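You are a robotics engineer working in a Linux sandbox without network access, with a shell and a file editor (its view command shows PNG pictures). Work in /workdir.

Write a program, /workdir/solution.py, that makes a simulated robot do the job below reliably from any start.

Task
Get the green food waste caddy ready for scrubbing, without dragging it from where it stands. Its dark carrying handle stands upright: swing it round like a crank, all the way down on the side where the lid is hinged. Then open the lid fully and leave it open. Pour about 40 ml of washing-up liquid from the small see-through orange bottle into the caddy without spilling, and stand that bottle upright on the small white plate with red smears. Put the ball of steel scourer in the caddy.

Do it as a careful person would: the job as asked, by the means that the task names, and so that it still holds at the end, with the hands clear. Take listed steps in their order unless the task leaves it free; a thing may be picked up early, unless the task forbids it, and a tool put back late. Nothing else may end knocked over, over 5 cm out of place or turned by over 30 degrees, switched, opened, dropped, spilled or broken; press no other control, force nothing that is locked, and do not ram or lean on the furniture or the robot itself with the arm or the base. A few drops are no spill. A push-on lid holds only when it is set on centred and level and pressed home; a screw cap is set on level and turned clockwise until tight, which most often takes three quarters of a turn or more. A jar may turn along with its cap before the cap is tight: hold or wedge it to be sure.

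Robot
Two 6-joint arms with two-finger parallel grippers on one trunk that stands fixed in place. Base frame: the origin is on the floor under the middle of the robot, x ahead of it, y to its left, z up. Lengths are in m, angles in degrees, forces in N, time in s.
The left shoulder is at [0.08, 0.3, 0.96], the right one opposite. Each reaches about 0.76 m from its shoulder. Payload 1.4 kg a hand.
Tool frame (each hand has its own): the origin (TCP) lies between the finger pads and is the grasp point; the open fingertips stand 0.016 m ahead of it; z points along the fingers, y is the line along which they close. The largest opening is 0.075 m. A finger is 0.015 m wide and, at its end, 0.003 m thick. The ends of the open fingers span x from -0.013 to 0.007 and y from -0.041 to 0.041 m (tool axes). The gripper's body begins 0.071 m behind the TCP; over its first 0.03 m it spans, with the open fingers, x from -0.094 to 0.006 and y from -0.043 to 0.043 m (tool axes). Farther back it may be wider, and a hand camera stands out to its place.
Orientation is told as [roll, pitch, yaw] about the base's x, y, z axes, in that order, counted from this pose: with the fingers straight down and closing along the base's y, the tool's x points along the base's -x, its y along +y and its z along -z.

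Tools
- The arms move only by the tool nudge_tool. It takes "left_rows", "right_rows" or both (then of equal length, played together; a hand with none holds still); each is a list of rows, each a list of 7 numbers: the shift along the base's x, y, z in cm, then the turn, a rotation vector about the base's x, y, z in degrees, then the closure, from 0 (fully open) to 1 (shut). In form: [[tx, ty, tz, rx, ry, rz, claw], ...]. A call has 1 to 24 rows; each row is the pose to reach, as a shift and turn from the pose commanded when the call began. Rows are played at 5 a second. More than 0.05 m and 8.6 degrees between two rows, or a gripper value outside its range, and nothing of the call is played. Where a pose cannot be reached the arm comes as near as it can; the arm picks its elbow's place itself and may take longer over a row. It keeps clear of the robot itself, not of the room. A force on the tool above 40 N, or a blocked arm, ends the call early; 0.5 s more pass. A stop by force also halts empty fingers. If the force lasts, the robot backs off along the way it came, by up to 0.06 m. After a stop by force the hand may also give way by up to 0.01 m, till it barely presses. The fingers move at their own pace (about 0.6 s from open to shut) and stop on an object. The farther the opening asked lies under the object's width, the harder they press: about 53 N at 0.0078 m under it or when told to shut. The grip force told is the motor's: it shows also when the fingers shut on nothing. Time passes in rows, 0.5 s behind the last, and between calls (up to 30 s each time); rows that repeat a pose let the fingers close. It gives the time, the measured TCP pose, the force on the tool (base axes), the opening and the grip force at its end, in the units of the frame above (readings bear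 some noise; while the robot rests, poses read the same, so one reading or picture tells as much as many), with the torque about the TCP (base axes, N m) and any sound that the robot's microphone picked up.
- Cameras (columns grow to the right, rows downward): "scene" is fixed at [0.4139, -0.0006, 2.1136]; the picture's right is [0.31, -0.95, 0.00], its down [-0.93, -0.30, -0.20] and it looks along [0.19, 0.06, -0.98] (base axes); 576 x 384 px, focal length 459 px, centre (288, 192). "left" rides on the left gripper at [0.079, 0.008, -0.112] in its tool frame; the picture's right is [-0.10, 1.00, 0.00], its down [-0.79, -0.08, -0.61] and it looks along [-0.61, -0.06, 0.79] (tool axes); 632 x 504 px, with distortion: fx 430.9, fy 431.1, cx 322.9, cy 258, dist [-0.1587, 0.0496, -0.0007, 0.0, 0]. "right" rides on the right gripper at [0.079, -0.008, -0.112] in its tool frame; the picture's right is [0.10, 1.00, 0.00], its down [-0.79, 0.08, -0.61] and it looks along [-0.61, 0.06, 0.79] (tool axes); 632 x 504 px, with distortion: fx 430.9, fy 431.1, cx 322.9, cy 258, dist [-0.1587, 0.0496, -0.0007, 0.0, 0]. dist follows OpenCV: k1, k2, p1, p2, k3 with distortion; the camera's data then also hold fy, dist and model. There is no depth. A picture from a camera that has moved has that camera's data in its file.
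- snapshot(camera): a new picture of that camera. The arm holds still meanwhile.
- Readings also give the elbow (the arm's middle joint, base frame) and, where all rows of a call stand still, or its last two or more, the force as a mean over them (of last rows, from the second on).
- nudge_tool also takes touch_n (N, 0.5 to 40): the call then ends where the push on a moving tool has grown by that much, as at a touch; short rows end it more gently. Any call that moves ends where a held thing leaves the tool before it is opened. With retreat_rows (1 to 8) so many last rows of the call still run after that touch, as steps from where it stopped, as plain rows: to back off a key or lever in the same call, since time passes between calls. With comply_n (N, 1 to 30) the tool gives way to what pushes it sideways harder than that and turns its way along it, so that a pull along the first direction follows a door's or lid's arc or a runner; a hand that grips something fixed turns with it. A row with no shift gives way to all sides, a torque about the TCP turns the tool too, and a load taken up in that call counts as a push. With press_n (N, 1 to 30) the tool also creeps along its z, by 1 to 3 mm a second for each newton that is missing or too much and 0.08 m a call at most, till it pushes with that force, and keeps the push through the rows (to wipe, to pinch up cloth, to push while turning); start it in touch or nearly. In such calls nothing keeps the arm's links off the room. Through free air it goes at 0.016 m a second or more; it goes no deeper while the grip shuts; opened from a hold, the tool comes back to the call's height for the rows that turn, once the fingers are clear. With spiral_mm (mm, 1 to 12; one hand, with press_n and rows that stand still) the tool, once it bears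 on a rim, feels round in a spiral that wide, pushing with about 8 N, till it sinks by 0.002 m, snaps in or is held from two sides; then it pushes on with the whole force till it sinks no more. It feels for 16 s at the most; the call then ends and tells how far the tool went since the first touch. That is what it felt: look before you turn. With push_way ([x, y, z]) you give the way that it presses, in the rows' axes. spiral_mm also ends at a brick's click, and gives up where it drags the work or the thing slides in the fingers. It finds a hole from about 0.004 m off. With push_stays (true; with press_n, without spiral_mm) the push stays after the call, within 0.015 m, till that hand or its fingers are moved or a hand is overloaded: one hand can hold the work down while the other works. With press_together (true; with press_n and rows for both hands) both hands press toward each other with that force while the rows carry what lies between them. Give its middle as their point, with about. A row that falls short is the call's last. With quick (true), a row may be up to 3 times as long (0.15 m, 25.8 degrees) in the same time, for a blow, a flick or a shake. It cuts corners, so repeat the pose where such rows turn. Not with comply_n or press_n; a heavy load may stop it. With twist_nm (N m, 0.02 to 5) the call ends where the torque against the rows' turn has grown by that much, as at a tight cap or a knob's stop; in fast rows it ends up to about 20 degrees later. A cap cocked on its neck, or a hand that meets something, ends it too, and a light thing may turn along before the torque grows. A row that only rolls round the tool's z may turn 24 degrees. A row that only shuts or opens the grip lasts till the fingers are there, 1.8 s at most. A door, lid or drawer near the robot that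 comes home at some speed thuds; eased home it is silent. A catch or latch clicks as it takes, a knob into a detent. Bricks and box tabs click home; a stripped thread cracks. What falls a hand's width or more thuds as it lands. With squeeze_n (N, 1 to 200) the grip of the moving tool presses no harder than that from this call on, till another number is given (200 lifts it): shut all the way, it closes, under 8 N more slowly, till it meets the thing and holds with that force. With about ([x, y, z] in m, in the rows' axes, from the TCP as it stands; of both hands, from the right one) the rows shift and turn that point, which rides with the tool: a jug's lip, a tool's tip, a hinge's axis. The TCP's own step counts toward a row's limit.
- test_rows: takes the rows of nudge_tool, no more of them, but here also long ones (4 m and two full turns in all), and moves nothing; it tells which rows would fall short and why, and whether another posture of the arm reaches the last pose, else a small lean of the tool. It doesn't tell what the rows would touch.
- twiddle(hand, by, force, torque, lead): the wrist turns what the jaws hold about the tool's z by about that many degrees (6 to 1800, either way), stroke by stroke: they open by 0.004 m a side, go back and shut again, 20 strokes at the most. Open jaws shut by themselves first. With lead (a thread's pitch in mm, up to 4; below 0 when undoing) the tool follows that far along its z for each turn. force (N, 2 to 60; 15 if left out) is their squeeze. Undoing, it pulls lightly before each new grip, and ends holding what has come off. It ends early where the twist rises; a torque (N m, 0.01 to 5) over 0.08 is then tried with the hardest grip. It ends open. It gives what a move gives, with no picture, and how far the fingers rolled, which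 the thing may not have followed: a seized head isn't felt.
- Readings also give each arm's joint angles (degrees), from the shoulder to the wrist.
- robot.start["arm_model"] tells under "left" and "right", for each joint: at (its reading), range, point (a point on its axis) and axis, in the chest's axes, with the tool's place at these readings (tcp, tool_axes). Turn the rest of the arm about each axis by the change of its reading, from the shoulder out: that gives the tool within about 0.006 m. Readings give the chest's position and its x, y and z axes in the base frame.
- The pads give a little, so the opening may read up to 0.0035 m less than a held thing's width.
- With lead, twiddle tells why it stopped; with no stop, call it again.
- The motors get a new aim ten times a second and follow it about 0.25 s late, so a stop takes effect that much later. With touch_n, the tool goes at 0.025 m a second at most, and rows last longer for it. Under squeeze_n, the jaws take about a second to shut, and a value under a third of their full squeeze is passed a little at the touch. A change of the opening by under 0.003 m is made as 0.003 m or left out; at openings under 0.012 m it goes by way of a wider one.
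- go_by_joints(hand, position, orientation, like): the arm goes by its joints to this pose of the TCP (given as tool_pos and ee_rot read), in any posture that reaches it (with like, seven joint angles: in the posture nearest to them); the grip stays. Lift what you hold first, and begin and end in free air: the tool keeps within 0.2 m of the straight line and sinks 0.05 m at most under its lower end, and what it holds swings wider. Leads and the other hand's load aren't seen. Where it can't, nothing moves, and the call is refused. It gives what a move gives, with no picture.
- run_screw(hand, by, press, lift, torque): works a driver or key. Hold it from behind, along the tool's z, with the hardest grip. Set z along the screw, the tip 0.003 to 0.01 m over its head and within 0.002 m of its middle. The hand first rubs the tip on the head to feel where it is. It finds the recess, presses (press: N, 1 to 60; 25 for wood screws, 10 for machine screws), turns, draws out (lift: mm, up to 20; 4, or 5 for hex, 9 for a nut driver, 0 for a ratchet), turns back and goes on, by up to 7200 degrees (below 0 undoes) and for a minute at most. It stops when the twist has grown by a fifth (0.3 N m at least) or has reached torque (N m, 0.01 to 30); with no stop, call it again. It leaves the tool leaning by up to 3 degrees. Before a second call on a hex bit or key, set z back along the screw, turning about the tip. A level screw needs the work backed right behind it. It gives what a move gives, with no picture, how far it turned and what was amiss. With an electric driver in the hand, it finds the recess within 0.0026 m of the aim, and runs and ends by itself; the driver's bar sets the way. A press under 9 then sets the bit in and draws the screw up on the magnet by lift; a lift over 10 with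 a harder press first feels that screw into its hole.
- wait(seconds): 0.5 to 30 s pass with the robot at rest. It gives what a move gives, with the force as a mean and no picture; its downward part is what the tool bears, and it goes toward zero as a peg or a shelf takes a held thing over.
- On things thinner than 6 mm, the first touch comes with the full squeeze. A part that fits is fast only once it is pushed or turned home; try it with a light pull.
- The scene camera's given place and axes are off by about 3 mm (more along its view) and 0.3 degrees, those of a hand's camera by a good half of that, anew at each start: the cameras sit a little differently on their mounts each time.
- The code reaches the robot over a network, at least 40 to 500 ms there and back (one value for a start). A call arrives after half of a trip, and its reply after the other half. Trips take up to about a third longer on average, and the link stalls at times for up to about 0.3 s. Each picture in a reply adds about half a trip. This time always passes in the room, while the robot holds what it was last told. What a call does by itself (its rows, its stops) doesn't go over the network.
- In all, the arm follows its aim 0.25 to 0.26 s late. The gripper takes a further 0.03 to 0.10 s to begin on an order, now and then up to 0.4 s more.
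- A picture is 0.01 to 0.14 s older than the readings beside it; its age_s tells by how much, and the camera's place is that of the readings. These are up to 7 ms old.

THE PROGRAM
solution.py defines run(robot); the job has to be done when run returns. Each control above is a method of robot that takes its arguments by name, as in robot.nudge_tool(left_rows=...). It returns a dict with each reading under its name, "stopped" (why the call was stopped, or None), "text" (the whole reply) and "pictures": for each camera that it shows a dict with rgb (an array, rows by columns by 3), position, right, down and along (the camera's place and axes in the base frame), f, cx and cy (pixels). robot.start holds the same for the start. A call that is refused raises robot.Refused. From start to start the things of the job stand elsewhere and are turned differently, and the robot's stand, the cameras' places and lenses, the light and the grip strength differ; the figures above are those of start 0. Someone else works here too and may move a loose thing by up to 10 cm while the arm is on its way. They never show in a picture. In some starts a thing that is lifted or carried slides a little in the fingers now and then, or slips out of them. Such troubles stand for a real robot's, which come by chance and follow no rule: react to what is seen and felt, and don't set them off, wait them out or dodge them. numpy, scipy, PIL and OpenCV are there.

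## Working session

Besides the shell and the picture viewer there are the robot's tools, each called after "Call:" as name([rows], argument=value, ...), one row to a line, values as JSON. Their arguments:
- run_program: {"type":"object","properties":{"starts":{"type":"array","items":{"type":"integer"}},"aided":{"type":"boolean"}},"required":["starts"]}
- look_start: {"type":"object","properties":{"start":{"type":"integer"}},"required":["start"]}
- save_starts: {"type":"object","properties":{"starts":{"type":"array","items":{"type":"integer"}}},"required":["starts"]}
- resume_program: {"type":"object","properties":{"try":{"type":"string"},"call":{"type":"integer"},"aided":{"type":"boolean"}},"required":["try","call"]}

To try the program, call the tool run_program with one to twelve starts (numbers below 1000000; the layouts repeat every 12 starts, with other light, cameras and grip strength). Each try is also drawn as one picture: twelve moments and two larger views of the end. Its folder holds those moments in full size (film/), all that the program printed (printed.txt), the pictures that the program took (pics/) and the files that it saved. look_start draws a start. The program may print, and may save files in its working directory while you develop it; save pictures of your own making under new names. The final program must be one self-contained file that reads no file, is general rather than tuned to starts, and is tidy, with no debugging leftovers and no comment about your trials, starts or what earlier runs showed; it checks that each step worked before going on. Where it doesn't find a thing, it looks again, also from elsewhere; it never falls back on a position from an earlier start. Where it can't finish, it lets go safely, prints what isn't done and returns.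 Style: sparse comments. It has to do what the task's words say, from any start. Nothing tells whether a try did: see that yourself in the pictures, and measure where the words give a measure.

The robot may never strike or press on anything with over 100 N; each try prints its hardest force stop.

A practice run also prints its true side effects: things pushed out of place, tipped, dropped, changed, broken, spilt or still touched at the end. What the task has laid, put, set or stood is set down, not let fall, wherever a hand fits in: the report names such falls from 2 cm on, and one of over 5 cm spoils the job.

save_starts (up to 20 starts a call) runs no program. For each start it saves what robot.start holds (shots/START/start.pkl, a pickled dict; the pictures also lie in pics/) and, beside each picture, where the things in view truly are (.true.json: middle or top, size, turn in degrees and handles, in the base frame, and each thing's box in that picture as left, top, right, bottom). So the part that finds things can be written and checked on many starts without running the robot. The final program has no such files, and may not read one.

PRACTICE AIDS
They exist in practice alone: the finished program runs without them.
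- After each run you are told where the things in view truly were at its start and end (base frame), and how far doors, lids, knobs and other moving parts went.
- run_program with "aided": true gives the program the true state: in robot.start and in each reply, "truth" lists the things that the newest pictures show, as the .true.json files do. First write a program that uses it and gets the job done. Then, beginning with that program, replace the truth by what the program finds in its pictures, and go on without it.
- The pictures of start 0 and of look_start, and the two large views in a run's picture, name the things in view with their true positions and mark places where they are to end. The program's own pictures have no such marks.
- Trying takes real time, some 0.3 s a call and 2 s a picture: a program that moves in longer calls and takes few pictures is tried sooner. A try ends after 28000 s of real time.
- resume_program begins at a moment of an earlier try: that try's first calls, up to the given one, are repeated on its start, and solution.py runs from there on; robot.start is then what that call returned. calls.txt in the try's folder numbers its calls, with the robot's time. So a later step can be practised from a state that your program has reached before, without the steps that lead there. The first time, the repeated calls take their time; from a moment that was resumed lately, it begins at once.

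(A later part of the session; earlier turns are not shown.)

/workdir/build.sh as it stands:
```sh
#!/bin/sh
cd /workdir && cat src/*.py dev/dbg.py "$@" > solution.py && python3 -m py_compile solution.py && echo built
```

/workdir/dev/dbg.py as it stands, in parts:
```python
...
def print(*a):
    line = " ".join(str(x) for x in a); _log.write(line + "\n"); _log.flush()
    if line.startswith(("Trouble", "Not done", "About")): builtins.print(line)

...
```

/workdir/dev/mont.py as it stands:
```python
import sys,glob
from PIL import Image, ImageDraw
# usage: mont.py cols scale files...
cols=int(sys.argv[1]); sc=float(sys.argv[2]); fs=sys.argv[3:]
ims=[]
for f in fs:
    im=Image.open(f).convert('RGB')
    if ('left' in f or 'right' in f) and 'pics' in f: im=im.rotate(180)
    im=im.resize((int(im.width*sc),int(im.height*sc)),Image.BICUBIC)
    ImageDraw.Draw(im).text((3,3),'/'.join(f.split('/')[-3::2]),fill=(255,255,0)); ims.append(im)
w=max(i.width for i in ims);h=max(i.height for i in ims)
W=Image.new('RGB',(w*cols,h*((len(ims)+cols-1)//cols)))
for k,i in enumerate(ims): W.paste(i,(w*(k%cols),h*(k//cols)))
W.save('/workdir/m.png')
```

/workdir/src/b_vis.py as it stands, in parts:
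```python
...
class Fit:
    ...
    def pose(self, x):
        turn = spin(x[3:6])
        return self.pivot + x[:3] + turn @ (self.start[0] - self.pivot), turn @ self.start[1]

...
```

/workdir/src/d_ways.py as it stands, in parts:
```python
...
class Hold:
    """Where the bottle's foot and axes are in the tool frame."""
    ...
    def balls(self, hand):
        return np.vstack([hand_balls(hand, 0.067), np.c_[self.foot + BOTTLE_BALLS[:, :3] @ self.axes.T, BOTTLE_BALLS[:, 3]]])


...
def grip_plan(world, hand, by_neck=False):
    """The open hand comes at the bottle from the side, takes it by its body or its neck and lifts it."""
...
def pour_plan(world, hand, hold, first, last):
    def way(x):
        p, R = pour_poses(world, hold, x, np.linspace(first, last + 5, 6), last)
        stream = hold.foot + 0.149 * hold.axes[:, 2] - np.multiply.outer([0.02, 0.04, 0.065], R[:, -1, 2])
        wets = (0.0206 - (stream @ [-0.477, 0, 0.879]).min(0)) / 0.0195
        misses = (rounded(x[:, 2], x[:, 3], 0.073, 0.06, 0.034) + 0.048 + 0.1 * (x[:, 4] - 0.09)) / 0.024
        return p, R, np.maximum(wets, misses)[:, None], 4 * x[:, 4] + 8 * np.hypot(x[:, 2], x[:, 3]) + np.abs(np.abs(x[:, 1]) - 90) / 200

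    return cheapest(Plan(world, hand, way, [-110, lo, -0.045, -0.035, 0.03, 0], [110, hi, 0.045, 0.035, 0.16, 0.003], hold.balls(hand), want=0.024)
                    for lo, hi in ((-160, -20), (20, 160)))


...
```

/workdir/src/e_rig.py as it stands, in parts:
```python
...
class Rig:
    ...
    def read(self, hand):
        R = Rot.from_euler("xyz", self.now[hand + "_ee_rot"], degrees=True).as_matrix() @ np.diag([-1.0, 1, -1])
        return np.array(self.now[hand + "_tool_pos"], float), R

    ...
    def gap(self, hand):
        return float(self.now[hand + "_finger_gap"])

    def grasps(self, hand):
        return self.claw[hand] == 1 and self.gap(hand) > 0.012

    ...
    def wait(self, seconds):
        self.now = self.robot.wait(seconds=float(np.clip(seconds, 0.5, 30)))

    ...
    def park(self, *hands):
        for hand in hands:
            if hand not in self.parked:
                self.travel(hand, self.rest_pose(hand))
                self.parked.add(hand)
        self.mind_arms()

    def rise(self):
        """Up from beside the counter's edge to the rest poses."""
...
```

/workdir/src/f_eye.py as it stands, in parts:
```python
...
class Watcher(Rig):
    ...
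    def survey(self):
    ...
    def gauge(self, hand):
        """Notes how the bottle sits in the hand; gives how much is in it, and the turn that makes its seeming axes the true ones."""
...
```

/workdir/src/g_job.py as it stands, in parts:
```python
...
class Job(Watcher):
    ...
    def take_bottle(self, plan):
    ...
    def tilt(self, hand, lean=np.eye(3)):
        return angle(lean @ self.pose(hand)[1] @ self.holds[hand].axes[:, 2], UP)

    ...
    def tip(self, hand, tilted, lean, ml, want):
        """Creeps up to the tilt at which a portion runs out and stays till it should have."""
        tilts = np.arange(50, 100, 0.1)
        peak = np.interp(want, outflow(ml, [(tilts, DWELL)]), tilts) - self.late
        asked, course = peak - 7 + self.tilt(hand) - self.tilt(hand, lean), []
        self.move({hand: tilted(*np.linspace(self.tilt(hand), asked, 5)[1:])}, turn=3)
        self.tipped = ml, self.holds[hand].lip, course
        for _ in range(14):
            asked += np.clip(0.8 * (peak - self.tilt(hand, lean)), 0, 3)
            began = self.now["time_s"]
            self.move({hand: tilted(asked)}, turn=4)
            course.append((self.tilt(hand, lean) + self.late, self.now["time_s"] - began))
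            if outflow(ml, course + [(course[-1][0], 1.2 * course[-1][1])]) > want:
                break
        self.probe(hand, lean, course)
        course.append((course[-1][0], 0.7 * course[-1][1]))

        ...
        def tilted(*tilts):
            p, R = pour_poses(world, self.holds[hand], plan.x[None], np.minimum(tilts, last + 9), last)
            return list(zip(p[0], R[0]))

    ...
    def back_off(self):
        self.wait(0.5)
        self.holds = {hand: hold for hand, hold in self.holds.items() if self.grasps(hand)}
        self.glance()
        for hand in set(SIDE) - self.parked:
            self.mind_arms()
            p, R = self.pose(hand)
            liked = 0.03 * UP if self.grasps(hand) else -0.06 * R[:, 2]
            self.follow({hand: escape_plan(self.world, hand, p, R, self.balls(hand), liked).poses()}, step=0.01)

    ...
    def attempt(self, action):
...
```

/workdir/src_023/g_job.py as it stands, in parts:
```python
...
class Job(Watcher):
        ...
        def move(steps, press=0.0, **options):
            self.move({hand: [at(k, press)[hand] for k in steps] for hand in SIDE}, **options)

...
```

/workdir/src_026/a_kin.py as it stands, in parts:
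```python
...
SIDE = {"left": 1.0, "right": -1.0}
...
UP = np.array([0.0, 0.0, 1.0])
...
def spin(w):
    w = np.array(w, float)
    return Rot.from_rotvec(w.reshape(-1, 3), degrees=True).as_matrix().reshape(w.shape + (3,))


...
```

View /workdir/runs/035_start53/film.png

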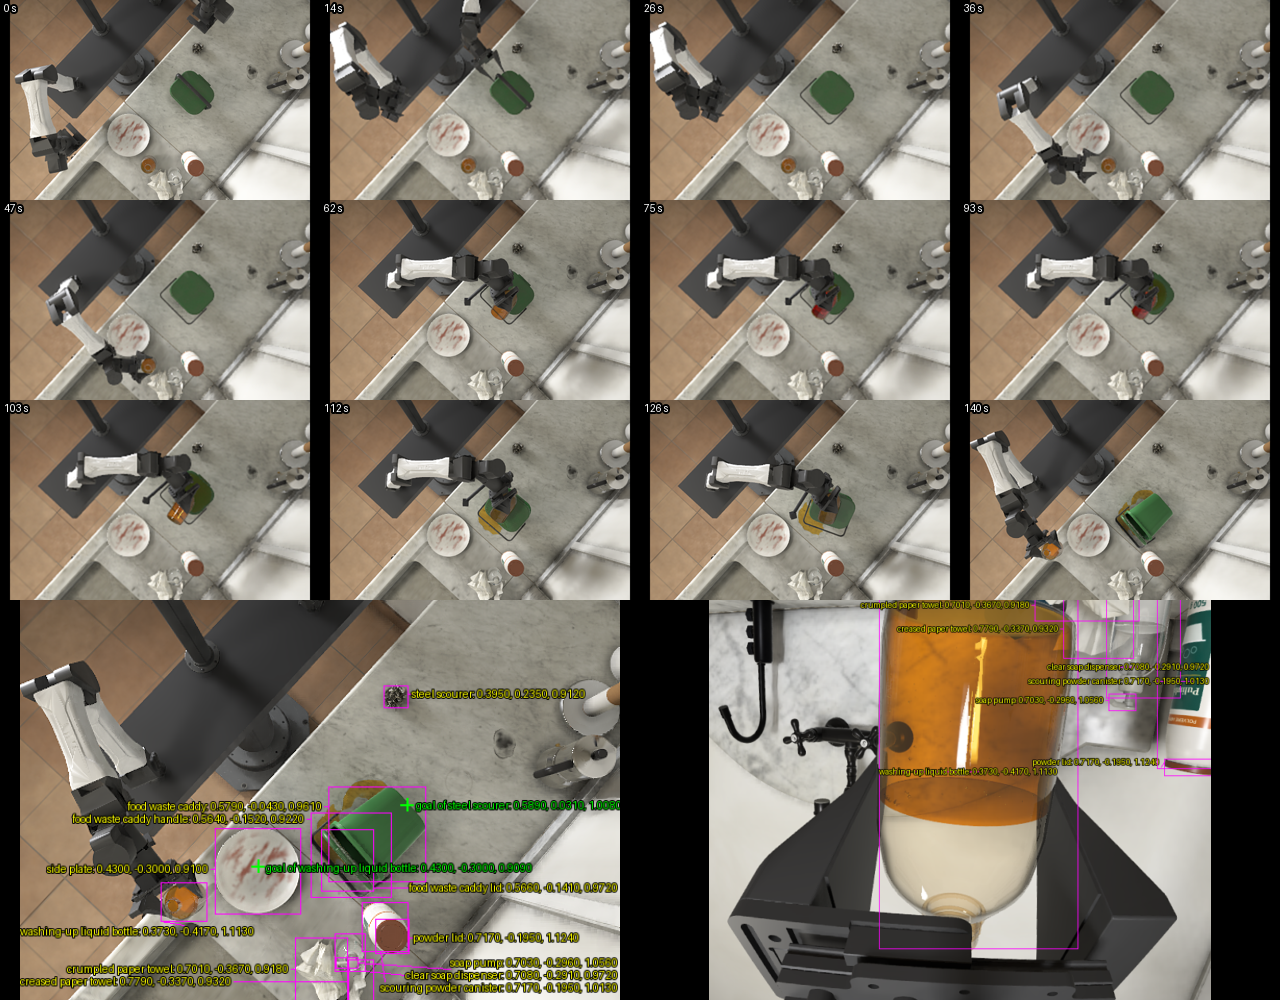

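```bash
cd /workdir && grep -n "nudge" runs/035_start53/moves.txt | awk '$2>96 && $2<110' | cut -c1-170; grep "true" runs/035_start53/moves.txt | tail -22 | cut -c1-170; echo; grep -n "nudge" runs/035_start48/moves.txt | awk '$2>88 && $2<102' | cut -c1-170;  grep -A3 "snap" runs/035_start48/moves.txt | grep -v nudge | tail -32 | cut -c1-170; ls runs/035_start48/film runs/035_start53/film
```

```text
132:75 102.8 nudge_tool r n9 cmd [ 534.  -58. 1156.] [ -4.   28.4 -82.6] read [ 531.  -56. 1143.] [ -3.3  31.2 -82.6] F [1.1, 0.9, -0.7] gap 67.3
133:76 103.6 nudge_tool r n1 cmd [ 534.  -59. 1154.] [ -5.7  27.7 -86. ] read [ 532.  -56. 1140.] [ -5.   30.7 -86. ] F [-2.1, -2.9, -4.1] gap 67.3
134:77 104.4 nudge_tool r n1 cmd [ 534.  -59. 1153.] [ -7.4  27.  -89.3] read [ 532.  -60. 1142.] [ -7.6  29.  -90.7] F [9.8, 7.1, 5.0] gap 67.3
135:78 105.2 nudge_tool r n1 cmd [ 534.  -59. 1153.] [ -7.7  26.9 -89.9] read [ 532.  -64. 1136.] [ -9.1  29.9 -94. ] F [-1.9, -2.1, -2.2] gap 67.3
136:79 107.4 nudge_tool r n8 cmd [ 532.  -43. 1171.] [ 11.1  29.9 -54.6] read [ 532.  -62. 1159.] [  5.5  32.4 -62.3] F [-1.3, -2.5, -1.0] gap 67.3
137:80 108.2 nudge_tool r n1 cmd [ 532.  -43. 1171.] [ 11.1  29.9 -54.6] read [ 532.  -62. 1160.] [  5.6  32.3 -62.2] F [1.1, -0.4, -0.4] gap 67.3
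138:81 109.3 nudge_tool r n2 cmd [ 530.  -31. 1159.] [ 14.2  30.9 -50.8] read [ 532.  -56. 1162.] [  7.4  31.5 -58.8] F [9.0, 4.8, 9.6] gap 67.3
   true food waste caddy {'centre': [0.559, -0.036, 0.985], 'yaw': -179.0, 'tilt': 6, 'foot_top_z': [0.898, 1.073]}
   true food waste caddy {'centre': [0.555, -0.111, 1.031], 'moves': 'turns', 'axis': [-0.99, -0.02, -0.11], 'pivot': [0.553, -0.036, 1.036], 'now': -94.0, 'shut_open': [
   true food waste caddy {'centre': [0.545, -0.05, 1.11], 'moves': 'turns', 'axis': [0.99, 0.02, 0.11], 'pivot': [0.551, -0.106, 1.065], 'now': 34.3, 'shut_open': [0.0, 1
   true food waste caddy {'centre': [0.559, -0.036, 0.985], 'yaw': -179.0, 'tilt': 6, 'foot_top_z': [0.898, 1.073]}
   true food waste caddy {'centre': [0.547, -0.111, 1.033], 'moves': 'turns', 'axis': [-0.99, 0.01, -0.15], 'pivot': [0.547, -0.037, 1.038], 'now': -94.0, 'shut_open': [-
   true food waste caddy {'centre': [0.536, -0.052, 1.113], 'moves': 'turns', 'axis': [0.99, -0.01, 0.15], 'pivot': [0.542, -0.106, 1.067], 'now': 35.7, 'shut_open': [0.0
   true food waste caddy {'centre': [0.555, -0.037, 0.988], 'yaw': 179.0, 'tilt': 8, 'foot_top_z': [0.897, 1.078]}
   true food waste caddy {'centre': [0.581, -0.087, 1.024], 'moves': 'turns', 'axis': [-0.92, -0.39, 0.0], 'pivot': [0.553, -0.018, 1.031], 'now': -94.0, 'shut_open': [-9
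   true food waste caddy {'centre': [0.56, -0.035, 1.107], 'moves': 'turns', 'axis': [0.92, 0.39, 0.0], 'pivot': [0.58, -0.084, 1.059], 'now': 35.7, 'shut_open': [0.0, 10
   true food waste caddy {'centre': [0.552, -0.017, 0.98], 'yaw': -157.0, 'tilt': 2, 'foot_top_z': [0.899, 1.062]}
   true food waste caddy {'centre': [0.583, -0.091, 1.023], 'moves': 'turns', 'axis': [-0.93, -0.37, 0.0], 'pivot': [0.556, -0.022, 1.033], 'now': -94.0, 'shut_open': [-9
   true food waste caddy {'centre': [0.561, -0.035, 1.1], 'moves': 'turns', 'axis': [0.93, 0.37, 0.0], 'pivot': [0.583, -0.088, 1.058], 'now': 28.0, 'shut_open': [0.0, 10
   true food waste caddy {'centre': [0.555, -0.019, 0.982], 'yaw': -158.0, 'tilt': 4, 'foot_top_z': [0.899, 1.065]}
   true food waste caddy {'centre': [0.583, -0.091, 1.023], 'moves': 'turns', 'axis': [-0.93, -0.37, 0.0], 'pivot': [0.556, -0.021, 1.033], 'now': -94.0, 'shut_open': [-9
   true food waste caddy {'centre': [0.561, -0.035, 1.1], 'moves': 'turns', 'axis': [0.93, 0.37, 0.0], 'pivot': [0.583, -0.088, 1.058], 'now': 28.0, 'shut_open': [0.0, 10
   true food waste caddy {'centre': [0.555, -0.019, 0.982], 'yaw': -158.0, 'tilt': 4, 'foot_top_z': [0.899, 1.065]}
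   true food waste caddy {'centre': [0.564, -0.152, 0.922], 'moves': 'turns', 'axis': [-0.99, 0.13, 0.0], 'pivot': [0.573, -0.093, 0.967], 'now': -43.8, 'shut_open': [-94
   true food waste caddy {'centre': [0.566, -0.141, 0.972], 'moves': 'turns', 'axis': [0.99, -0.13, 0.0], 'pivot': [0.568, -0.13, 0.901], 'now': 10.4, 'shut_open': [0.0, 
   true food waste caddy {'centre': [0.579, -0.043, 0.961], 'yaw': 172.0, 'tilt': 83, 'foot_top_z': [0.882, 1.04]}
   true food waste caddy {'centre': [0.564, -0.152, 0.922], 'moves': 'turns', 'axis': [-0.99, 0.13, 0.0], 'pivot': [0.573, -0.093, 0.967], 'now': -43.8, 'shut_open': [-94
   true food waste caddy {'centre': [0.566, -0.141, 0.972], 'moves': 'turns', 'axis': [0.99, -0.13, 0.0], 'pivot': [0.568, -0.13, 0.901], 'now': 10.4, 'shut_open': [0.0, 
   true food waste caddy {'centre': [0.579, -0.043, 0.961], 'yaw': 172.0, 'tilt': 83, 'foot_top_z': [0.882, 1.04]}

115:65 93.8 nudge_tool l n9 cmd [ 699.  201. 1221.] [-13.8  -3.3  72.2] read [ 708.  200. 1165.] [-14.    4.6  70.2] F [2.5, -0.3, -1.9] gap 67.0
116:66 94.7 nudge_tool l n1 cmd [ 700.  202. 1218.] [-13.5  -3.8  75.2] read [ 708.  202. 1168.] [-13.5   3.2  73.3] F [13.6, -2.1, 0.5] gap 67.0
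117:67 95.8 nudge_tool l n1 cmd [ 700.  202. 1215.] [-13.3  -4.3  77.9] read [ 708.  202. 1169.] [-13.5   2.5  76.4] F [9.4, -1.8, 0.7] gap 66.8
118:68 96.6 nudge_tool l n1 cmd [ 700.  202. 1215.] [-13.3  -4.4  78.1] read [ 707.  201. 1169.] [-13.5   2.5  76.4] F [5.7, -0.7, -0.5] gap 66.6
119:69 97.4 nudge_tool l n1 cmd [ 700.  203. 1215.] [-13.3  -4.4  78.4] read [ 705.  220. 1197.] [-11.1  -2.   76.6] F [0.7, 3.8, -0.6] gap 66.5
120:70 99.6 nudge_tool l n8 cmd [ 696.  189. 1248.] [-16.6   0.3  47.5] read [ 696.  187. 1216.] [-16.7   5.6  46.3] F [-11.0, 1.9, -9.8] gap 66.5
121:71 100.4 nudge_tool l n1 cmd [ 696.  189. 1248.] [-16.6   0.3  47.5] read [ 696.  187. 1216.] [-16.6   5.5  46.3] F [-7.6, 1.7, -6.9] gap 66.5
122:72 101.4 nudge_tool l n2 cmd [ 698.  188. 1236.] [-16.6   0.3  47.5] read [ 700.  186. 1200.] [-16.7   6.4  46.3] F [0.2, -0.6, -1.9] gap 66.5
   true food waste caddy {'centre': [0.55, 0.119, 0.922], 'moves': 'turns', 'axis': [0.8, 0.59, 0.0], 'pivot': [0.514, 0.167, 0.968], 'now': 44.1, 'shut_open': [-94.0, 94
   true food waste caddy {'centre': [0.542, 0.128, 0.975], 'moves': 'turns', 'axis': [-0.8, -0.59, 0.0], 'pivot': [0.526, 0.15, 1.041], 'now': 10.6, 'shut_open': [0.0, 10
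   true food waste caddy {'centre': [0.484, 0.207, 0.961], 'yaw': 36.0, 'tilt': 83, 'foot_top_z': [0.882, 1.041]}
--
78 snap left #16
   true food waste caddy {'centre': [0.55, 0.119, 0.922], 'moves': 'turns', 'axis': [0.8, 0.59, 0.0], 'pivot': [0.514, 0.167, 0.968], 'now': 44.1, 'shut_open': [-94.0, 94
   true food waste caddy {'centre': [0.542, 0.128, 0.975], 'moves': 'turns', 'axis': [-0.8, -0.59, 0.0], 'pivot': [0.526, 0.15, 1.041], 'now': 10.6, 'shut_open': [0.0, 10
   true food waste caddy {'centre': [0.483, 0.207, 0.961], 'yaw': 36.0, 'tilt': 83, 'foot_top_z': [0.882, 1.041]}
--
82 snap left #17
   true food waste caddy {'centre': [0.55, 0.119, 0.922], 'moves': 'turns', 'axis': [0.8, 0.59, 0.0], 'pivot': [0.514, 0.167, 0.968], 'now': 44.1, 'shut_open': [-94.0, 94
   true food waste caddy {'centre': [0.542, 0.128, 0.975], 'moves': 'turns', 'axis': [-0.8, -0.59, 0.0], 'pivot': [0.526, 0.15, 1.041], 'now': 10.6, 'shut_open': [0.0, 10
   true food waste caddy {'centre': [0.483, 0.207, 0.961], 'yaw': 36.0, 'tilt': 83, 'foot_top_z': [0.882, 1.041]}
--
85 snap scene #18
   true food waste caddy {'centre': [0.55, 0.119, 0.922], 'moves': 'turns', 'axis': [0.8, 0.59, 0.0], 'pivot': [0.514, 0.167, 0.968], 'now': 44.1, 'shut_open': [-94.0, 94
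   true food waste caddy {'centre': [0.542, 0.128, 0.975], 'moves': 'turns', 'axis': [-0.8, -0.59, 0.0], 'pivot': [0.526, 0.15, 1.041], 'now': 10.6, 'shut_open': [0.0, 10
   true food waste caddy {'centre': [0.483, 0.207, 0.961], 'yaw': 36.0, 'tilt': 83, 'foot_top_z': [0.882, 1.041]}
--
87 snap scene #18
   true food waste caddy {'centre': [0.55, 0.119, 0.922], 'moves': 'turns', 'axis': [0.8, 0.59, 0.0], 'pivot': [0.514, 0.167, 0.968], 'now': 44.1, 'shut_open': [-94.0, 94
   true food waste caddy {'centre': [0.542, 0.128, 0.975], 'moves': 'turns', 'axis': [-0.8, -0.59, 0.0], 'pivot': [0.526, 0.15, 1.041], 'now': 10.6, 'shut_open': [0.0, 10
   true food waste caddy {'centre': [0.483, 0.207, 0.961], 'yaw': 36.0, 'tilt': 83, 'foot_top_z': [0.882, 1.041]}
--
91 snap left #18
   true food waste caddy {'centre': [0.55, 0.119, 0.922], 'moves': 'turns', 'axis': [0.8, 0.59, 0.0], 'pivot': [0.514, 0.167, 0.968], 'now': 44.1, 'shut_open': [-94.0, 94
   true food waste caddy {'centre': [0.542, 0.128, 0.975], 'moves': 'turns', 'axis': [-0.8, -0.59, 0.0], 'pivot': [0.526, 0.15, 1.041], 'now': 10.6, 'shut_open': [0.0, 10
   true food waste caddy {'centre': [0.483, 0.207, 0.961], 'yaw': 36.0, 'tilt': 83, 'foot_top_z': [0.882, 1.041]}
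92 snap left #19
   true food waste caddy {'centre': [0.55, 0.119, 0.922], 'moves': 'turns', 'axis': [0.8, 0.59, 0.0], 'pivot': [0.514, 0.167, 0.968], 'now': 44.1, 'shut_open': [-94.0, 94
   true food waste caddy {'centre': [0.542, 0.128, 0.975], 'moves': 'turns', 'axis': [-0.8, -0.59, 0.0], 'pivot': [0.526, 0.15, 1.041], 'now': 10.6, 'shut_open': [0.0, 10
   true food waste caddy {'centre': [0.483, 0.207, 0.961], 'yaw': 36.0, 'tilt': 83, 'foot_top_z': [0.882, 1.041]}
runs/035_start48/film:
00_0s.png
01_8s.png
02_25s.png
03_38s.png
04_50s.png
05_66s.png
06_84s.png
07_94s.png
08_101s.png
09_108s.png
10_127s.png
11_141s.png

runs/035_start53/film:
00_0s.png
01_14s.png
02_26s.png
03_36s.png
04_47s.png
05_62s.png
06_75s.png
07_93s.png
08_103s.png
09_112s.png
10_126s.png
11_140s.png
```

```bash
cd /workdir && grep -n "nudge" runs/035_start48/moves.txt | awk '$2>62 && $2<95' | cut -c1-150; grep plans runs/035_start48/log.txt runs/035_start53/log.txt | cut -c1-250; ls runs/035_start53/pics | tr '\n' ' '; python3 dev/mont.py 3 0.68 runs/035_start53/fit016* runs/035_start53/fit017* runs/035_start53/film/09_112s.png runs/035_start48/fit015* runs/035_start48/film/07_94s.png runs/035_start48/film/08_101s.png
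```

```text
79:44 65.8 nudge_tool l n20 cmd [ 700.  182. 1231.] [-16.5   2.   47.7] read [ 700.  182. 1189.] [-16.4   8.6  45.8] F [-16.1, 3.2, -10.9] gap 67.0
80:45 66.8 nudge_tool l n2 cmd [ 699.  181. 1243.] [-16.6   0.7  47. ] read [ 701.  180. 1201.] [-16.6   7.8  45.6] F [3.7, -0.9, 0.0] gap 67.0
85:47 68.0 nudge_tool l n1 cmd [ 700.  183. 1246.] [-16.5   0.5  47.1] read [ 702.  181. 1204.] [-16.6   7.5  45.6] F [-9.0, 1.1, -8.1] gap 67.0
95:51 76.7 nudge_tool l n9 cmd [ 702.  197. 1219.] [-13.7  -3.1  71.1] read [ 710.  194. 1158.] [-14.3   5.6  68.9] F [12.6, -2.8, 0.1] gap 67.0
96:52 77.5 nudge_tool l n1 cmd [ 703.  198. 1215.] [-13.5  -3.6  74.1] read [ 711.  196. 1157.] [-13.9   5.   72.2] F [8.1, -1.0, 0.6] gap 67.0
97:53 78.3 nudge_tool l n1 cmd [ 703.  199. 1212.] [-13.3  -4.1  77. ] read [ 711.  197. 1156.] [-13.4   4.2  75. ] F [5.6, -1.2, -2.5] gap 67.0
98:54 79.1 nudge_tool l n1 cmd [ 703.  199. 1212.] [-13.2  -4.2  77.6] read [ 711.  198. 1156.] [-13.3   4.4  75.8] F [6.7, -0.9, -0.9] gap 67.0
99:55 80.0 nudge_tool l n1 cmd [ 703.  199. 1212.] [-13.2  -4.3  77.7] read [ 711.  198. 1155.] [-13.3   4.4  75.8] F [6.8, -1.2, -1.7] gap 67.0
100:56 80.7 nudge_tool l n1 cmd [ 703.  199. 1212.] [-13.2  -4.3  77.8] read [ 712.  198. 1156.] [-13.3   4.2  76.1] F [7.1, -0.6, -1.2] gap 67.0
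101:57 81.5 nudge_tool l n1 cmd [ 703.  199. 1212.] [-13.2  -4.3  77.8] read [ 712.  198. 1156.] [-13.3   4.2  76.1] F [8.0, -1.4, -0.6] gap 67.0
102:58 83.7 nudge_tool l n8 cmd [ 698.  186. 1244.] [-16.5   0.3  47.5] read [ 699.  184. 1206.] [-16.6   6.5  46.4] F [-3.6, 0.6, -6.2] gap 67.0
103:59 84.5 nudge_tool l n1 cmd [ 698.  186. 1244.] [-16.5   0.3  47.5] read [ 699.  184. 1206.] [-16.6   6.5  46.4] F [-7.4, 1.7, -6.9] gap 67.0
104:60 85.3 nudge_tool l n1 cmd [ 698.  188. 1241.] [-16.5   0.3  47.5] read [ 701.  185. 1194.] [-16.5   7.4  46.2] F [10.3, -2.5, 2.0] gap 67.0
105:61 86.1 nudge_tool l n1 cmd [ 696.  189. 1248.] [-16.5   0.3  47.5] read [ 700.  186. 1199.] [-16.6   7.5  46.2] F [3.5, -2.3, -3.4] gap 67.0
115:65 93.8 nudge_tool l n9 cmd [ 699.  201. 1221.] [-13.8  -3.3  72.2] read [ 708.  200. 1165.] [-14.    4.6  70.2] F [2.5, -0.3, -1.9] gap 67.0
116:66 94.7 nudge_tool l n1 cmd [ 700.  202. 1218.] [-13.5  -3.8  75.2] read [ 708.  202. 1168.] [-13.5   3.2  73.3] F [13.6, -2.1, 0.5] gap 67.0
runs/035_start48/log.txt:plans: fork l 0.00; fork r 2.36
runs/035_start48/log.txt:plans: grip l 0.57; grip r 0.00; pour l 0.00; pour l 0.00; pour r 1.67; pour r 1.62
runs/035_start48/log.txt:plans: pour l 0.00; pour l 0.00; pour l 0.00; pour l 0.00
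runs/035_start48/log.txt:plans: escape l 0.00; pour l 0.00; pour l 0.00; pour l 0.00; pour l 0.00
runs/035_start48/log.txt:plans: escape l 0.00
runs/035_start53/log.txt:plans: fork l 0.00; fork r 0.00
runs/035_start53/log.txt:plans: grip l 3.07; grip r 0.00; pour l 0.00; pour l 0.00; pour r 0.00; pour r 0.00
runs/035_start53/log.txt:plans: pour r 0.00; pour r 0.00; pour r 0.00; pour r 0.02
runs/035_start53/log.txt:plans: escape r 0.00; pour r 0.00; pour r 0.00; pour r 0.00; pour r 0.00
runs/035_start53/log.txt:plans: escape r 0.00
000_left.json 000_left.png 000_right.json 000_right.png 000_scene.json 000_scene.png 002_scene.json 002_scene.png 003_left.json 003_left.png 004_right.json 004_right.png 008_left.json 008_left.png 011_left.json 011_left.png 015_left.json 015_left.png 017_left.json 017_left.png 023_scene.json 023_scene.png 027_right.json 027_right.png 033_right.json 033_right.png 039_right.json 039_right.png 050_right.json 050_right.png 053_right.json 053_right.png 055_scene.json 055_scene.png 057_right.json 057_right.png 070_scene.json 070_scene.png 072_right.json 072_right.png 086_scene.json 086_scene.png 088_right.json 088_right.png 099_scene.json 099_scene.png 101_scene.json 101_scene.png 104_right.json 104_right.png 108_right.json 108_right.png 111_scene.json 111_scene.png 113_scene.json 113_scene.png 118_right.json 118_right.png 119_right.json 119_right.png 
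```

View /workdir/m.png

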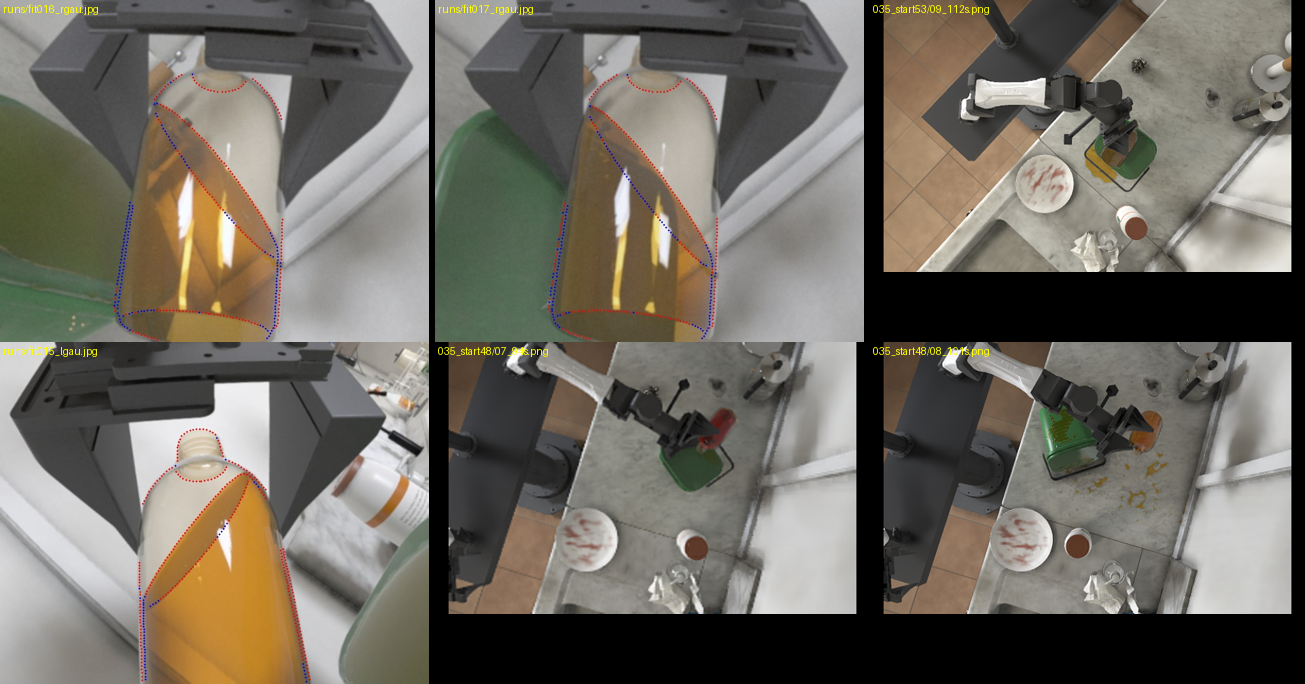

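```bash
cd /workdir && python3 - <<'EOF'
def sub(f, a, b):
    s = open(f).read(); assert s.count(a) == 1, (f, a, s.count(a)); open(f, 'w').write(s.replace(a, b))
J = 'src/g_job.py'
sub(J, '''        self.move({hand: tilted(*np.linspace(self.tilt(hand), asked, 5)[1:])}, turn=3)
''', '''        rising = zip(tilted(*np.linspace(self.tilt(hand), asked, 5)[1:]), (0.004, 0.008, 0.01, 0.01))
        self.move({hand: [(p + lift * UP, R) for (p, R), lift in rising]}, turn=3)
        self.slack[hand][:3] += np.clip(tilted(asked)[0][0] + 0.01 * UP - self.pose(hand)[0], [-0.01, -0.01, 0], 0.02)
''')
sub('src/d_ways.py', '[110, hi, 0.045, 0.035, 0.16, 0.003], hold.balls(hand), want=0.024)', '[110, hi, 0.045, 0.035, 0.16, 0.003], hold.balls(hand), want=0.03)')
EOF
cat > dev/r7.py <<'EOF'
def main(robot):
    j = Job(robot); j.rise(); j.survey(); w = j.world
    j.take_bottle(grip_plan(w, "right"))
    j.park("right"); j.wait(2); print("About upright %.1f" % j.gauge("right")[0])
    w.origin, w.axes, w.handle, w.lid = j.taken_from + [-0.06, -0.01, 0], spin(-90 * UP), 94., 108.
    w.things.pop("plate", None)
    j.check_caddy = j.sight_caddy = lambda *a, **k: None
    j.glance = lambda: None
    for _ in range(4):
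        j.attempt(j.pour)
        if j.poured > 35 or not j.holds: break
    print("About %.1f" % j.poured)
    j.park(*SIDE); j.wait(3)
    for h in list(j.holds): print("About upright %.1f" % j.gauge(h)[0])
EOF
./build.sh dev/r7.py
```

```text
built
```

Call:
run_program(starts=[48,53,55,63], aided=true)

```text
start 48: the program crashed; ended at 35 s after 26 calls; force stops 0; side effects: soap bottle is still touched; picture: runs/036_start48/film.png
truly, at the start (base frame, m): food waste caddy handle middle [0.691, 0.137, 1.105], turned to 0.0 degrees (shut -94.0, open 94.0); food waste caddy lid middle [0.69, 0.136, 1.065], turned to -0.0 degrees (shut 0.0, open 108.0); washing-up liquid bottle middle [0.638, -0.152, 0.969], turned 17.0 degrees; side plate middle [0.454, -0.181, 0.91], turned 5.0 degrees; steel scourer middle [0.516, 0.335, 0.912], turned 87.0 degrees; right pan cupboard door middle [0.402, 0.116, 0.51], turned to 0.0 degrees (shut 0.0, open 108.0); crumpled paper towel middle [0.751, -0.267, 0.918], its own corners [[0.705, -0.213, 0.9], [0.807, -0.304, 0.892], [0.825, -0.269, 0.9], [0.715, -0.204, 0.902]], 55% lying open
truly, at the end (base frame, m): food waste caddy handle middle [0.691, 0.137, 1.105], turned to 0.0 degrees (shut -94.0, open 94.0); food waste caddy lid middle [0.69, 0.136, 1.065], turned to -0.0 degrees (shut 0.0, open 108.0); washing-up liquid bottle middle [0.369, -0.422, 1.106], turned 37.0 degrees; food waste caddy middle [0.691, 0.137, 0.979], turned -39.0 degrees; side plate middle [0.454, -0.181, 0.91], turned 5.0 degrees; steel scourer middle [0.516, 0.335, 0.912], turned 87.0 degrees; crumpled paper towel middle [0.751, -0.267, 0.918], its own corners [[0.705, -0.213, 0.9], [0.807, -0.304, 0.892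], [0.825, -0.269, 0.9], [0.715, -0.204, 0.902]], 55% lying open; soap pump middle [0.753, -0.196, 1.056], slid to -0.0 (shut 0.0, open 0.009)
truly, parts that move: food waste caddy handle turns from -94 (shut) to 94 (open) degrees: 0 at the start, 0 to 0 on the way, 0 at the end; food waste caddy lid turns from 0 (shut) to 108 (open) degrees: -0 at the start, -0 to -0 on the way, -0 at the end; right pan cupboard door turns from 0 (shut) to 108 (open) degrees: 0 at the start, 0 to 0 on the way, 0 at the end; soap pump slides from 0 (shut) to 9 (open) mm: -0 at the start, -0 to -0 on the way, -0 at the end
About upright 282.1
Traceback (most recent call last):
  File "solution.py", line 1824, in run
    try: main(robot)
         ~~~~^^^^^^^
  File "solution.py", line 1835, in main
    j.attempt(j.pour)
    ~~~~~~~~~^^^^^^^^
  File "solution.py", line 1660, in attempt
    action()
    ~~~~~~^^
  File "solution.py", line 1559, in pour
    ml, _ = self.tally(hand)
            ~~~~~~~~~~^^^^^^
  File "solution.py", line 1520, in tally
    self.wait(2)
    ~~~~~~~~~^^^
  File "solution.py", line 1031, in wait
    self.now = self.robot.wait(seconds=float(np.clip(seconds, 0.5, 30)))
               ~~~~~~~~~~~~~~~^^^^^^^^^^^^^^^^^^^^^^^^^^^^^^^^^^^^^^^^^^
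  File "solution.py", line 1796, in call
    self.states[self.n + 1] = pickle.dumps((d, self.job.world.__dict__, {h: (v.foot, v.axes, v.gauged) for h, v in self.job.holds.items()}))
                              ~~~~~~~~~~~~^^^^^^^^^^^^^^^^^^^^^^^^^^^^^^^^^^^^^^^^^^^^^^^^^^^^^^^^^^^^^^^^^^^^^^^^^^^^^^^^^^^^^^^^^^^^^^^^^^
AttributeError: Can't get local object 'main.<locals>.<lambda>'

start 53: the program crashed; ended at 27 s after 20 calls; force stops 0; side effects: soap bottle is still touched; picture: runs/036_start53/film.png
truly, at the start (base frame, m): food waste caddy handle middle [0.515, 0.024, 1.105], turned to 0.0 degrees (shut -94.0, open 94.0); food waste caddy lid middle [0.516, 0.025, 1.065], turned to -0.0 degrees (shut 0.0, open 108.0); washing-up liquid bottle middle [0.588, -0.332, 0.969], turned 103.0 degrees; food waste caddy middle [0.516, 0.024, 0.979], turned 177.0 degrees; side plate middle [0.43, -0.3, 0.91], turned -90.0 degrees; steel scourer middle [0.395, 0.235, 0.912], turned 93.0 degrees
truly, at the end (base frame, m): food waste caddy handle middle [0.515, 0.024, 1.105], turned to 0.0 degrees (shut -94.0, open 94.0); food waste caddy lid middle [0.516, 0.025, 1.065], turned to -0.0 degrees (shut 0.0, open 108.0); washing-up liquid bottle middle [0.372, -0.414, 1.11], turned 55.0 degrees; food waste caddy middle [0.516, 0.024, 0.979], turned 177.0 degrees; side plate middle [0.43, -0.3, 0.91], turned -90.0 degrees; steel scourer middle [0.395, 0.235, 0.912], turned 93.0 degrees; soap pump middle [0.703, -0.296, 1.056], slid to -0.0 (shut 0.0, open 0.009); crumpled paper towel middle [0.701, -0.367, 0.918], its own corners [[0.655, -0.313, 0.9], [0.757, -0.404, 0.892], [0.775, -0.369, 0.9], [0.665, -0.304, 0.902]], 55% lying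 open; clear soap dispenser middle [0.708, -0.291, 0.972], turned -70.0 degrees; powder lid middle [0.717, -0.195, 1.124], turned -18.0 degrees; scouring powder canister middle [0.717, -0.195, 1.013], turned -18.0 degrees; creased paper towel middle [0.779, -0.337, 0.932], its own corners [[0.775, -0.275, 0.9], [0.812, -0.366, 0.9], [0.831, -0.389, 0.961], [0.761, -0.297, 0.973]], 29% lying open
truly, parts that move: food waste caddy handle turns from -94 (shut) to 94 (open) degrees: 0 at the start, 0 to 0 on the way, 0 at the end; food waste caddy lid turns from 0 (shut) to 108 (open) degrees: -0 at the start, -0 to -0 on the way, -0 at the end; soap pump slides from 0 (shut) to 9 (open) mm: -0 at the start, -0 to -0 on the way, -0 at the end; hot tap turns from 0 (shut) to 90 (open) degrees: 0 at the start, 0 to 0 on the way, 0 at the end
About upright 255.7
Traceback (most recent call last):
  File "solution.py", line 1824, in run
    try: main(robot)
         ~~~~^^^^^^^
  File "solution.py", line 1835, in main
    j.attempt(j.pour)
    ~~~~~~~~~^^^^^^^^
  File "solution.py", line 1660, in attempt
    action()
    ~~~~~~^^
  File "solution.py", line 1559, in pour
    ml, _ = self.tally(hand)
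            ~~~~~~~~~~^^^^^^
  File "solution.py", line 1520, in tally
    self.wait(2)
    ~~~~~~~~~^^^
  File "solution.py", line 1031, in wait
    self.now = self.robot.wait(seconds=float(np.clip(seconds, 0.5, 30)))
               ~~~~~~~~~~~~~~~^^^^^^^^^^^^^^^^^^^^^^^^^^^^^^^^^^^^^^^^^^
  File "solution.py", line 1796, in call
    self.states[self.n + 1] = pickle.dumps((d, self.job.world.__dict__, {h: (v.foot, v.axes, v.gauged) for h, v in self.job.holds.items()}))
                              ~~~~~~~~~~~~^^^^^^^^^^^^^^^^^^^^^^^^^^^^^^^^^^^^^^^^^^^^^^^^^^^^^^^^^^^^^^^^^^^^^^^^^^^^^^^^^^^^^^^^^^^^^^^^^^
AttributeError: Can't get local object 'main.<locals>.<lambda>'

start 55: the program crashed; ended at 33 s after 25 calls; force stops 0; side effects: soap bottle is still touched; picture: runs/036_start55/film.png
truly, at the start (base frame, m): food waste caddy handle middle [0.629, 0.091, 1.105], turned to 0.0 degrees (shut -94.0, open 94.0); food waste caddy lid middle [0.63, 0.09, 1.065], turned to -0.0 degrees (shut 0.0, open 108.0); washing-up liquid bottle middle [0.603, -0.241, 0.969], turned -4.0 degrees; food waste caddy middle [0.629, 0.09, 0.979], turned 72.0 degrees; side plate middle [0.418, -0.187, 0.91], turned 166.0 degrees; steel scourer middle [0.544, 0.264, 0.912], turned 82.0 degrees
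truly, at the end (base frame, m): food waste caddy handle middle [0.629, 0.091, 1.105], turned to 0.0 degrees (shut -94.0, open 94.0); food waste caddy lid middle [0.63, 0.09, 1.065], turned to -0.0 degrees (shut 0.0, open 108.0); washing-up liquid bottle middle [0.374, -0.418, 1.107], turned -41.0 degrees; food waste caddy middle [0.629, 0.09, 0.979], turned 72.0 degrees; side plate middle [0.418, -0.187, 0.91], turned 166.0 degrees; steel scourer middle [0.544, 0.264, 0.912], turned 82.0 degrees; soap pump middle [0.703, -0.196, 1.056], slid to -0.0 (shut 0.0, open 0.009); crumpled paper towel middle [0.701, -0.267, 0.918], its own corners [[0.655, -0.213, 0.9], [0.757, -0.304, 0.892], [0.775, -0.269, 0.9], [0.665, -0.204, 0.902]], 55% lying open; clear soap dispenser middle [0.708, -0.191, 0.972], turned -70.0 degrees; swivel spout middle [0.734, -0.615, 1.269], turned to 0.0 degrees (shut 0.0, open 80.0)
truly, parts that move: food waste caddy handle turns from -94 (shut) to 94 (open) degrees: 0 at the start, 0 to 0 on the way, 0 at the end; food waste caddy lid turns from 0 (shut) to 108 (open) degrees: -0 at the start, -0 to -0 on the way, -0 at the end; soap pump slides from 0 (shut) to 9 (open) mm: -0 at the start, -0 to -0 on the way, -0 at the end; swivel spout turns from 0 (shut) to 80 (open) degrees: 0 at the start, 0 to 0 on the way, 0 at the end
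About upright 241.9
Traceback (most recent call last):
  File "solution.py", line 1824, in run
    try: main(robot)
         ~~~~^^^^^^^
  File "solution.py", line 1835, in main
    j.attempt(j.pour)
    ~~~~~~~~~^^^^^^^^
  File "solution.py", line 1660, in attempt
    action()
    ~~~~~~^^
  File "solution.py", line 1559, in pour
    ml, _ = self.tally(hand)
            ~~~~~~~~~~^^^^^^
  File "solution.py", line 1520, in tally
    self.wait(2)
    ~~~~~~~~~^^^
  File "solution.py", line 1031, in wait
    self.now = self.robot.wait(seconds=float(np.clip(seconds, 0.5, 30)))
               ~~~~~~~~~~~~~~~^^^^^^^^^^^^^^^^^^^^^^^^^^^^^^^^^^^^^^^^^^
  File "solution.py", line 1796, in call
    self.states[self.n + 1] = pickle.dumps((d, self.job.world.__dict__, {h: (v.foot, v.axes, v.gauged) for h, v in self.job.holds.items()}))
                              ~~~~~~~~~~~~^^^^^^^^^^^^^^^^^^^^^^^^^^^^^^^^^^^^^^^^^^^^^^^^^^^^^^^^^^^^^^^^^^^^^^^^^^^^^^^^^^^^^^^^^^^^^^^^^^
AttributeError: Can't get local object 'main.<locals>.<lambda>'

start 63: the program crashed; ended at 33 s after 25 calls; force stops 0; side effects: soap bottle is still touched; picture: runs/036_start63/film.png
truly, at the start (base frame, m): food waste caddy handle middle [0.544, 0.056, 1.105], turned to 0.0 degrees (shut -94.0, open 94.0); food waste caddy lid middle [0.545, 0.055, 1.065], turned to -0.0 degrees (shut 0.0, open 108.0); washing-up liquid bottle middle [0.659, -0.207, 0.969], turned 159.0 degrees; food waste caddy middle [0.544, 0.055, 0.979], turned 105.0 degrees; side plate middle [0.457, -0.24, 0.91], turned 167.0 degrees; steel scourer middle [0.569, 0.271, 0.912], turned -96.0 degrees; left pan cupboard door middle [0.402, 0.484, 0.51], turned to 0.0 degrees (shut 0.0, open 108.0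)
truly, at the end (base frame, m): food waste caddy handle middle [0.544, 0.056, 1.105], turned to 0.0 degrees (shut -94.0, open 94.0); food waste caddy lid middle [0.545, 0.055, 1.065], turned to -0.0 degrees (shut 0.0, open 108.0); washing-up liquid bottle middle [0.383, -0.423, 1.11], turned 173.0 degrees; food waste caddy middle [0.544, 0.055, 0.979], turned 105.0 degrees; side plate middle [0.457, -0.24, 0.91], turned 167.0 degrees; steel scourer middle [0.569, 0.271, 0.912], turned -96.0 degrees; soap pump middle [0.753, -0.246, 1.056], slid to -0.0 (shut 0.0, open 0.009); crumpled paper towel middle [0.751, -0.317, 0.918], its own corners [[0.705, -0.263, 0.9], [0.807, -0.354, 0.892], [0.825, -0.319, 0.9], [0.715, -0.254, 0.902]], 55% lying open; clear soap dispenser middle [0.758, -0.241, 0.972], turned -70.0 degrees
truly, parts that move: food waste caddy handle turns from -94 (shut) to 94 (open) degrees: 0 at the start, 0 to 0 on the way, 0 at the end; food waste caddy lid turns from 0 (shut) to 108 (open) degrees: -0 at the start, -0 to -0 on the way, -0 at the end; left pan cupboard door turns from 0 (shut) to 108 (open) degrees: 0 at the start, 0 to 0 on the way, 0 at the end; soap pump slides from 0 (shut) to 9 (open) mm: -0 at the start, -0 to -0 on the way, -0 at the end
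About upright 260.0
Traceback (most recent call last):
  File "solution.py", line 1824, in run
    try: main(robot)
         ~~~~^^^^^^^
  File "solution.py", line 1835, in main
    j.attempt(j.pour)
    ~~~~~~~~~^^^^^^^^
  File "solution.py", line 1660, in attempt
    action()
    ~~~~~~^^
  File "solution.py", line 1559, in pour
    ml, _ = self.tally(hand)
            ~~~~~~~~~~^^^^^^
  File "solution.py", line 1520, in tally
    self.wait(2)
    ~~~~~~~~~^^^
  File "solution.py", line 1031, in wait
    self.now = self.robot.wait(seconds=float(np.clip(seconds, 0.5, 30)))
               ~~~~~~~~~~~~~~~^^^^^^^^^^^^^^^^^^^^^^^^^^^^^^^^^^^^^^^^^^
  File "solution.py", line 1796, in call
    self.states[self.n + 1] = pickle.dumps((d, self.job.world.__dict__, {h: (v.foot, v.axes, v.gauged) for h, v in self.job.holds.items()}))
                              ~~~~~~~~~~~~^^^^^^^^^^^^^^^^^^^^^^^^^^^^^^^^^^^^^^^^^^^^^^^^^^^^^^^^^^^^^^^^^^^^^^^^^^^^^^^^^^^^^^^^^^^^^^^^^^
AttributeError: Can't get local object 'main.<locals>.<lambda>'
```

```bash
cd /workdir && python3 - <<'EOF'
def sub(f, a, b):
    s = open(f).read(); assert s.count(a) == 1, (f, a, s.count(a)); open(f, 'w').write(s.replace(a, b))
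J = 'src/g_job.py'
sub(J, '''        self.holds = {hand: hold for hand, hold in self.holds.items() if self.grasps(hand)}
''', '''        self.holds = {hand: hold if self.gap(hand) > 0.045 else Hold(-0.13 * hold.axes[:, 2], hold.axes)
                      for hand, hold in self.holds.items() if self.grasps(hand)}
''')
sub('dev/r7.py', '''    j.check_caddy = j.sight_caddy = lambda *a, **k: None
    j.glance = lambda: None
''', '''    Job.check_caddy = Job.sight_caddy = Job.glance = lambda *a, **k: None
''')
EOF
./build.sh dev/r7.py
```

```text
built
```

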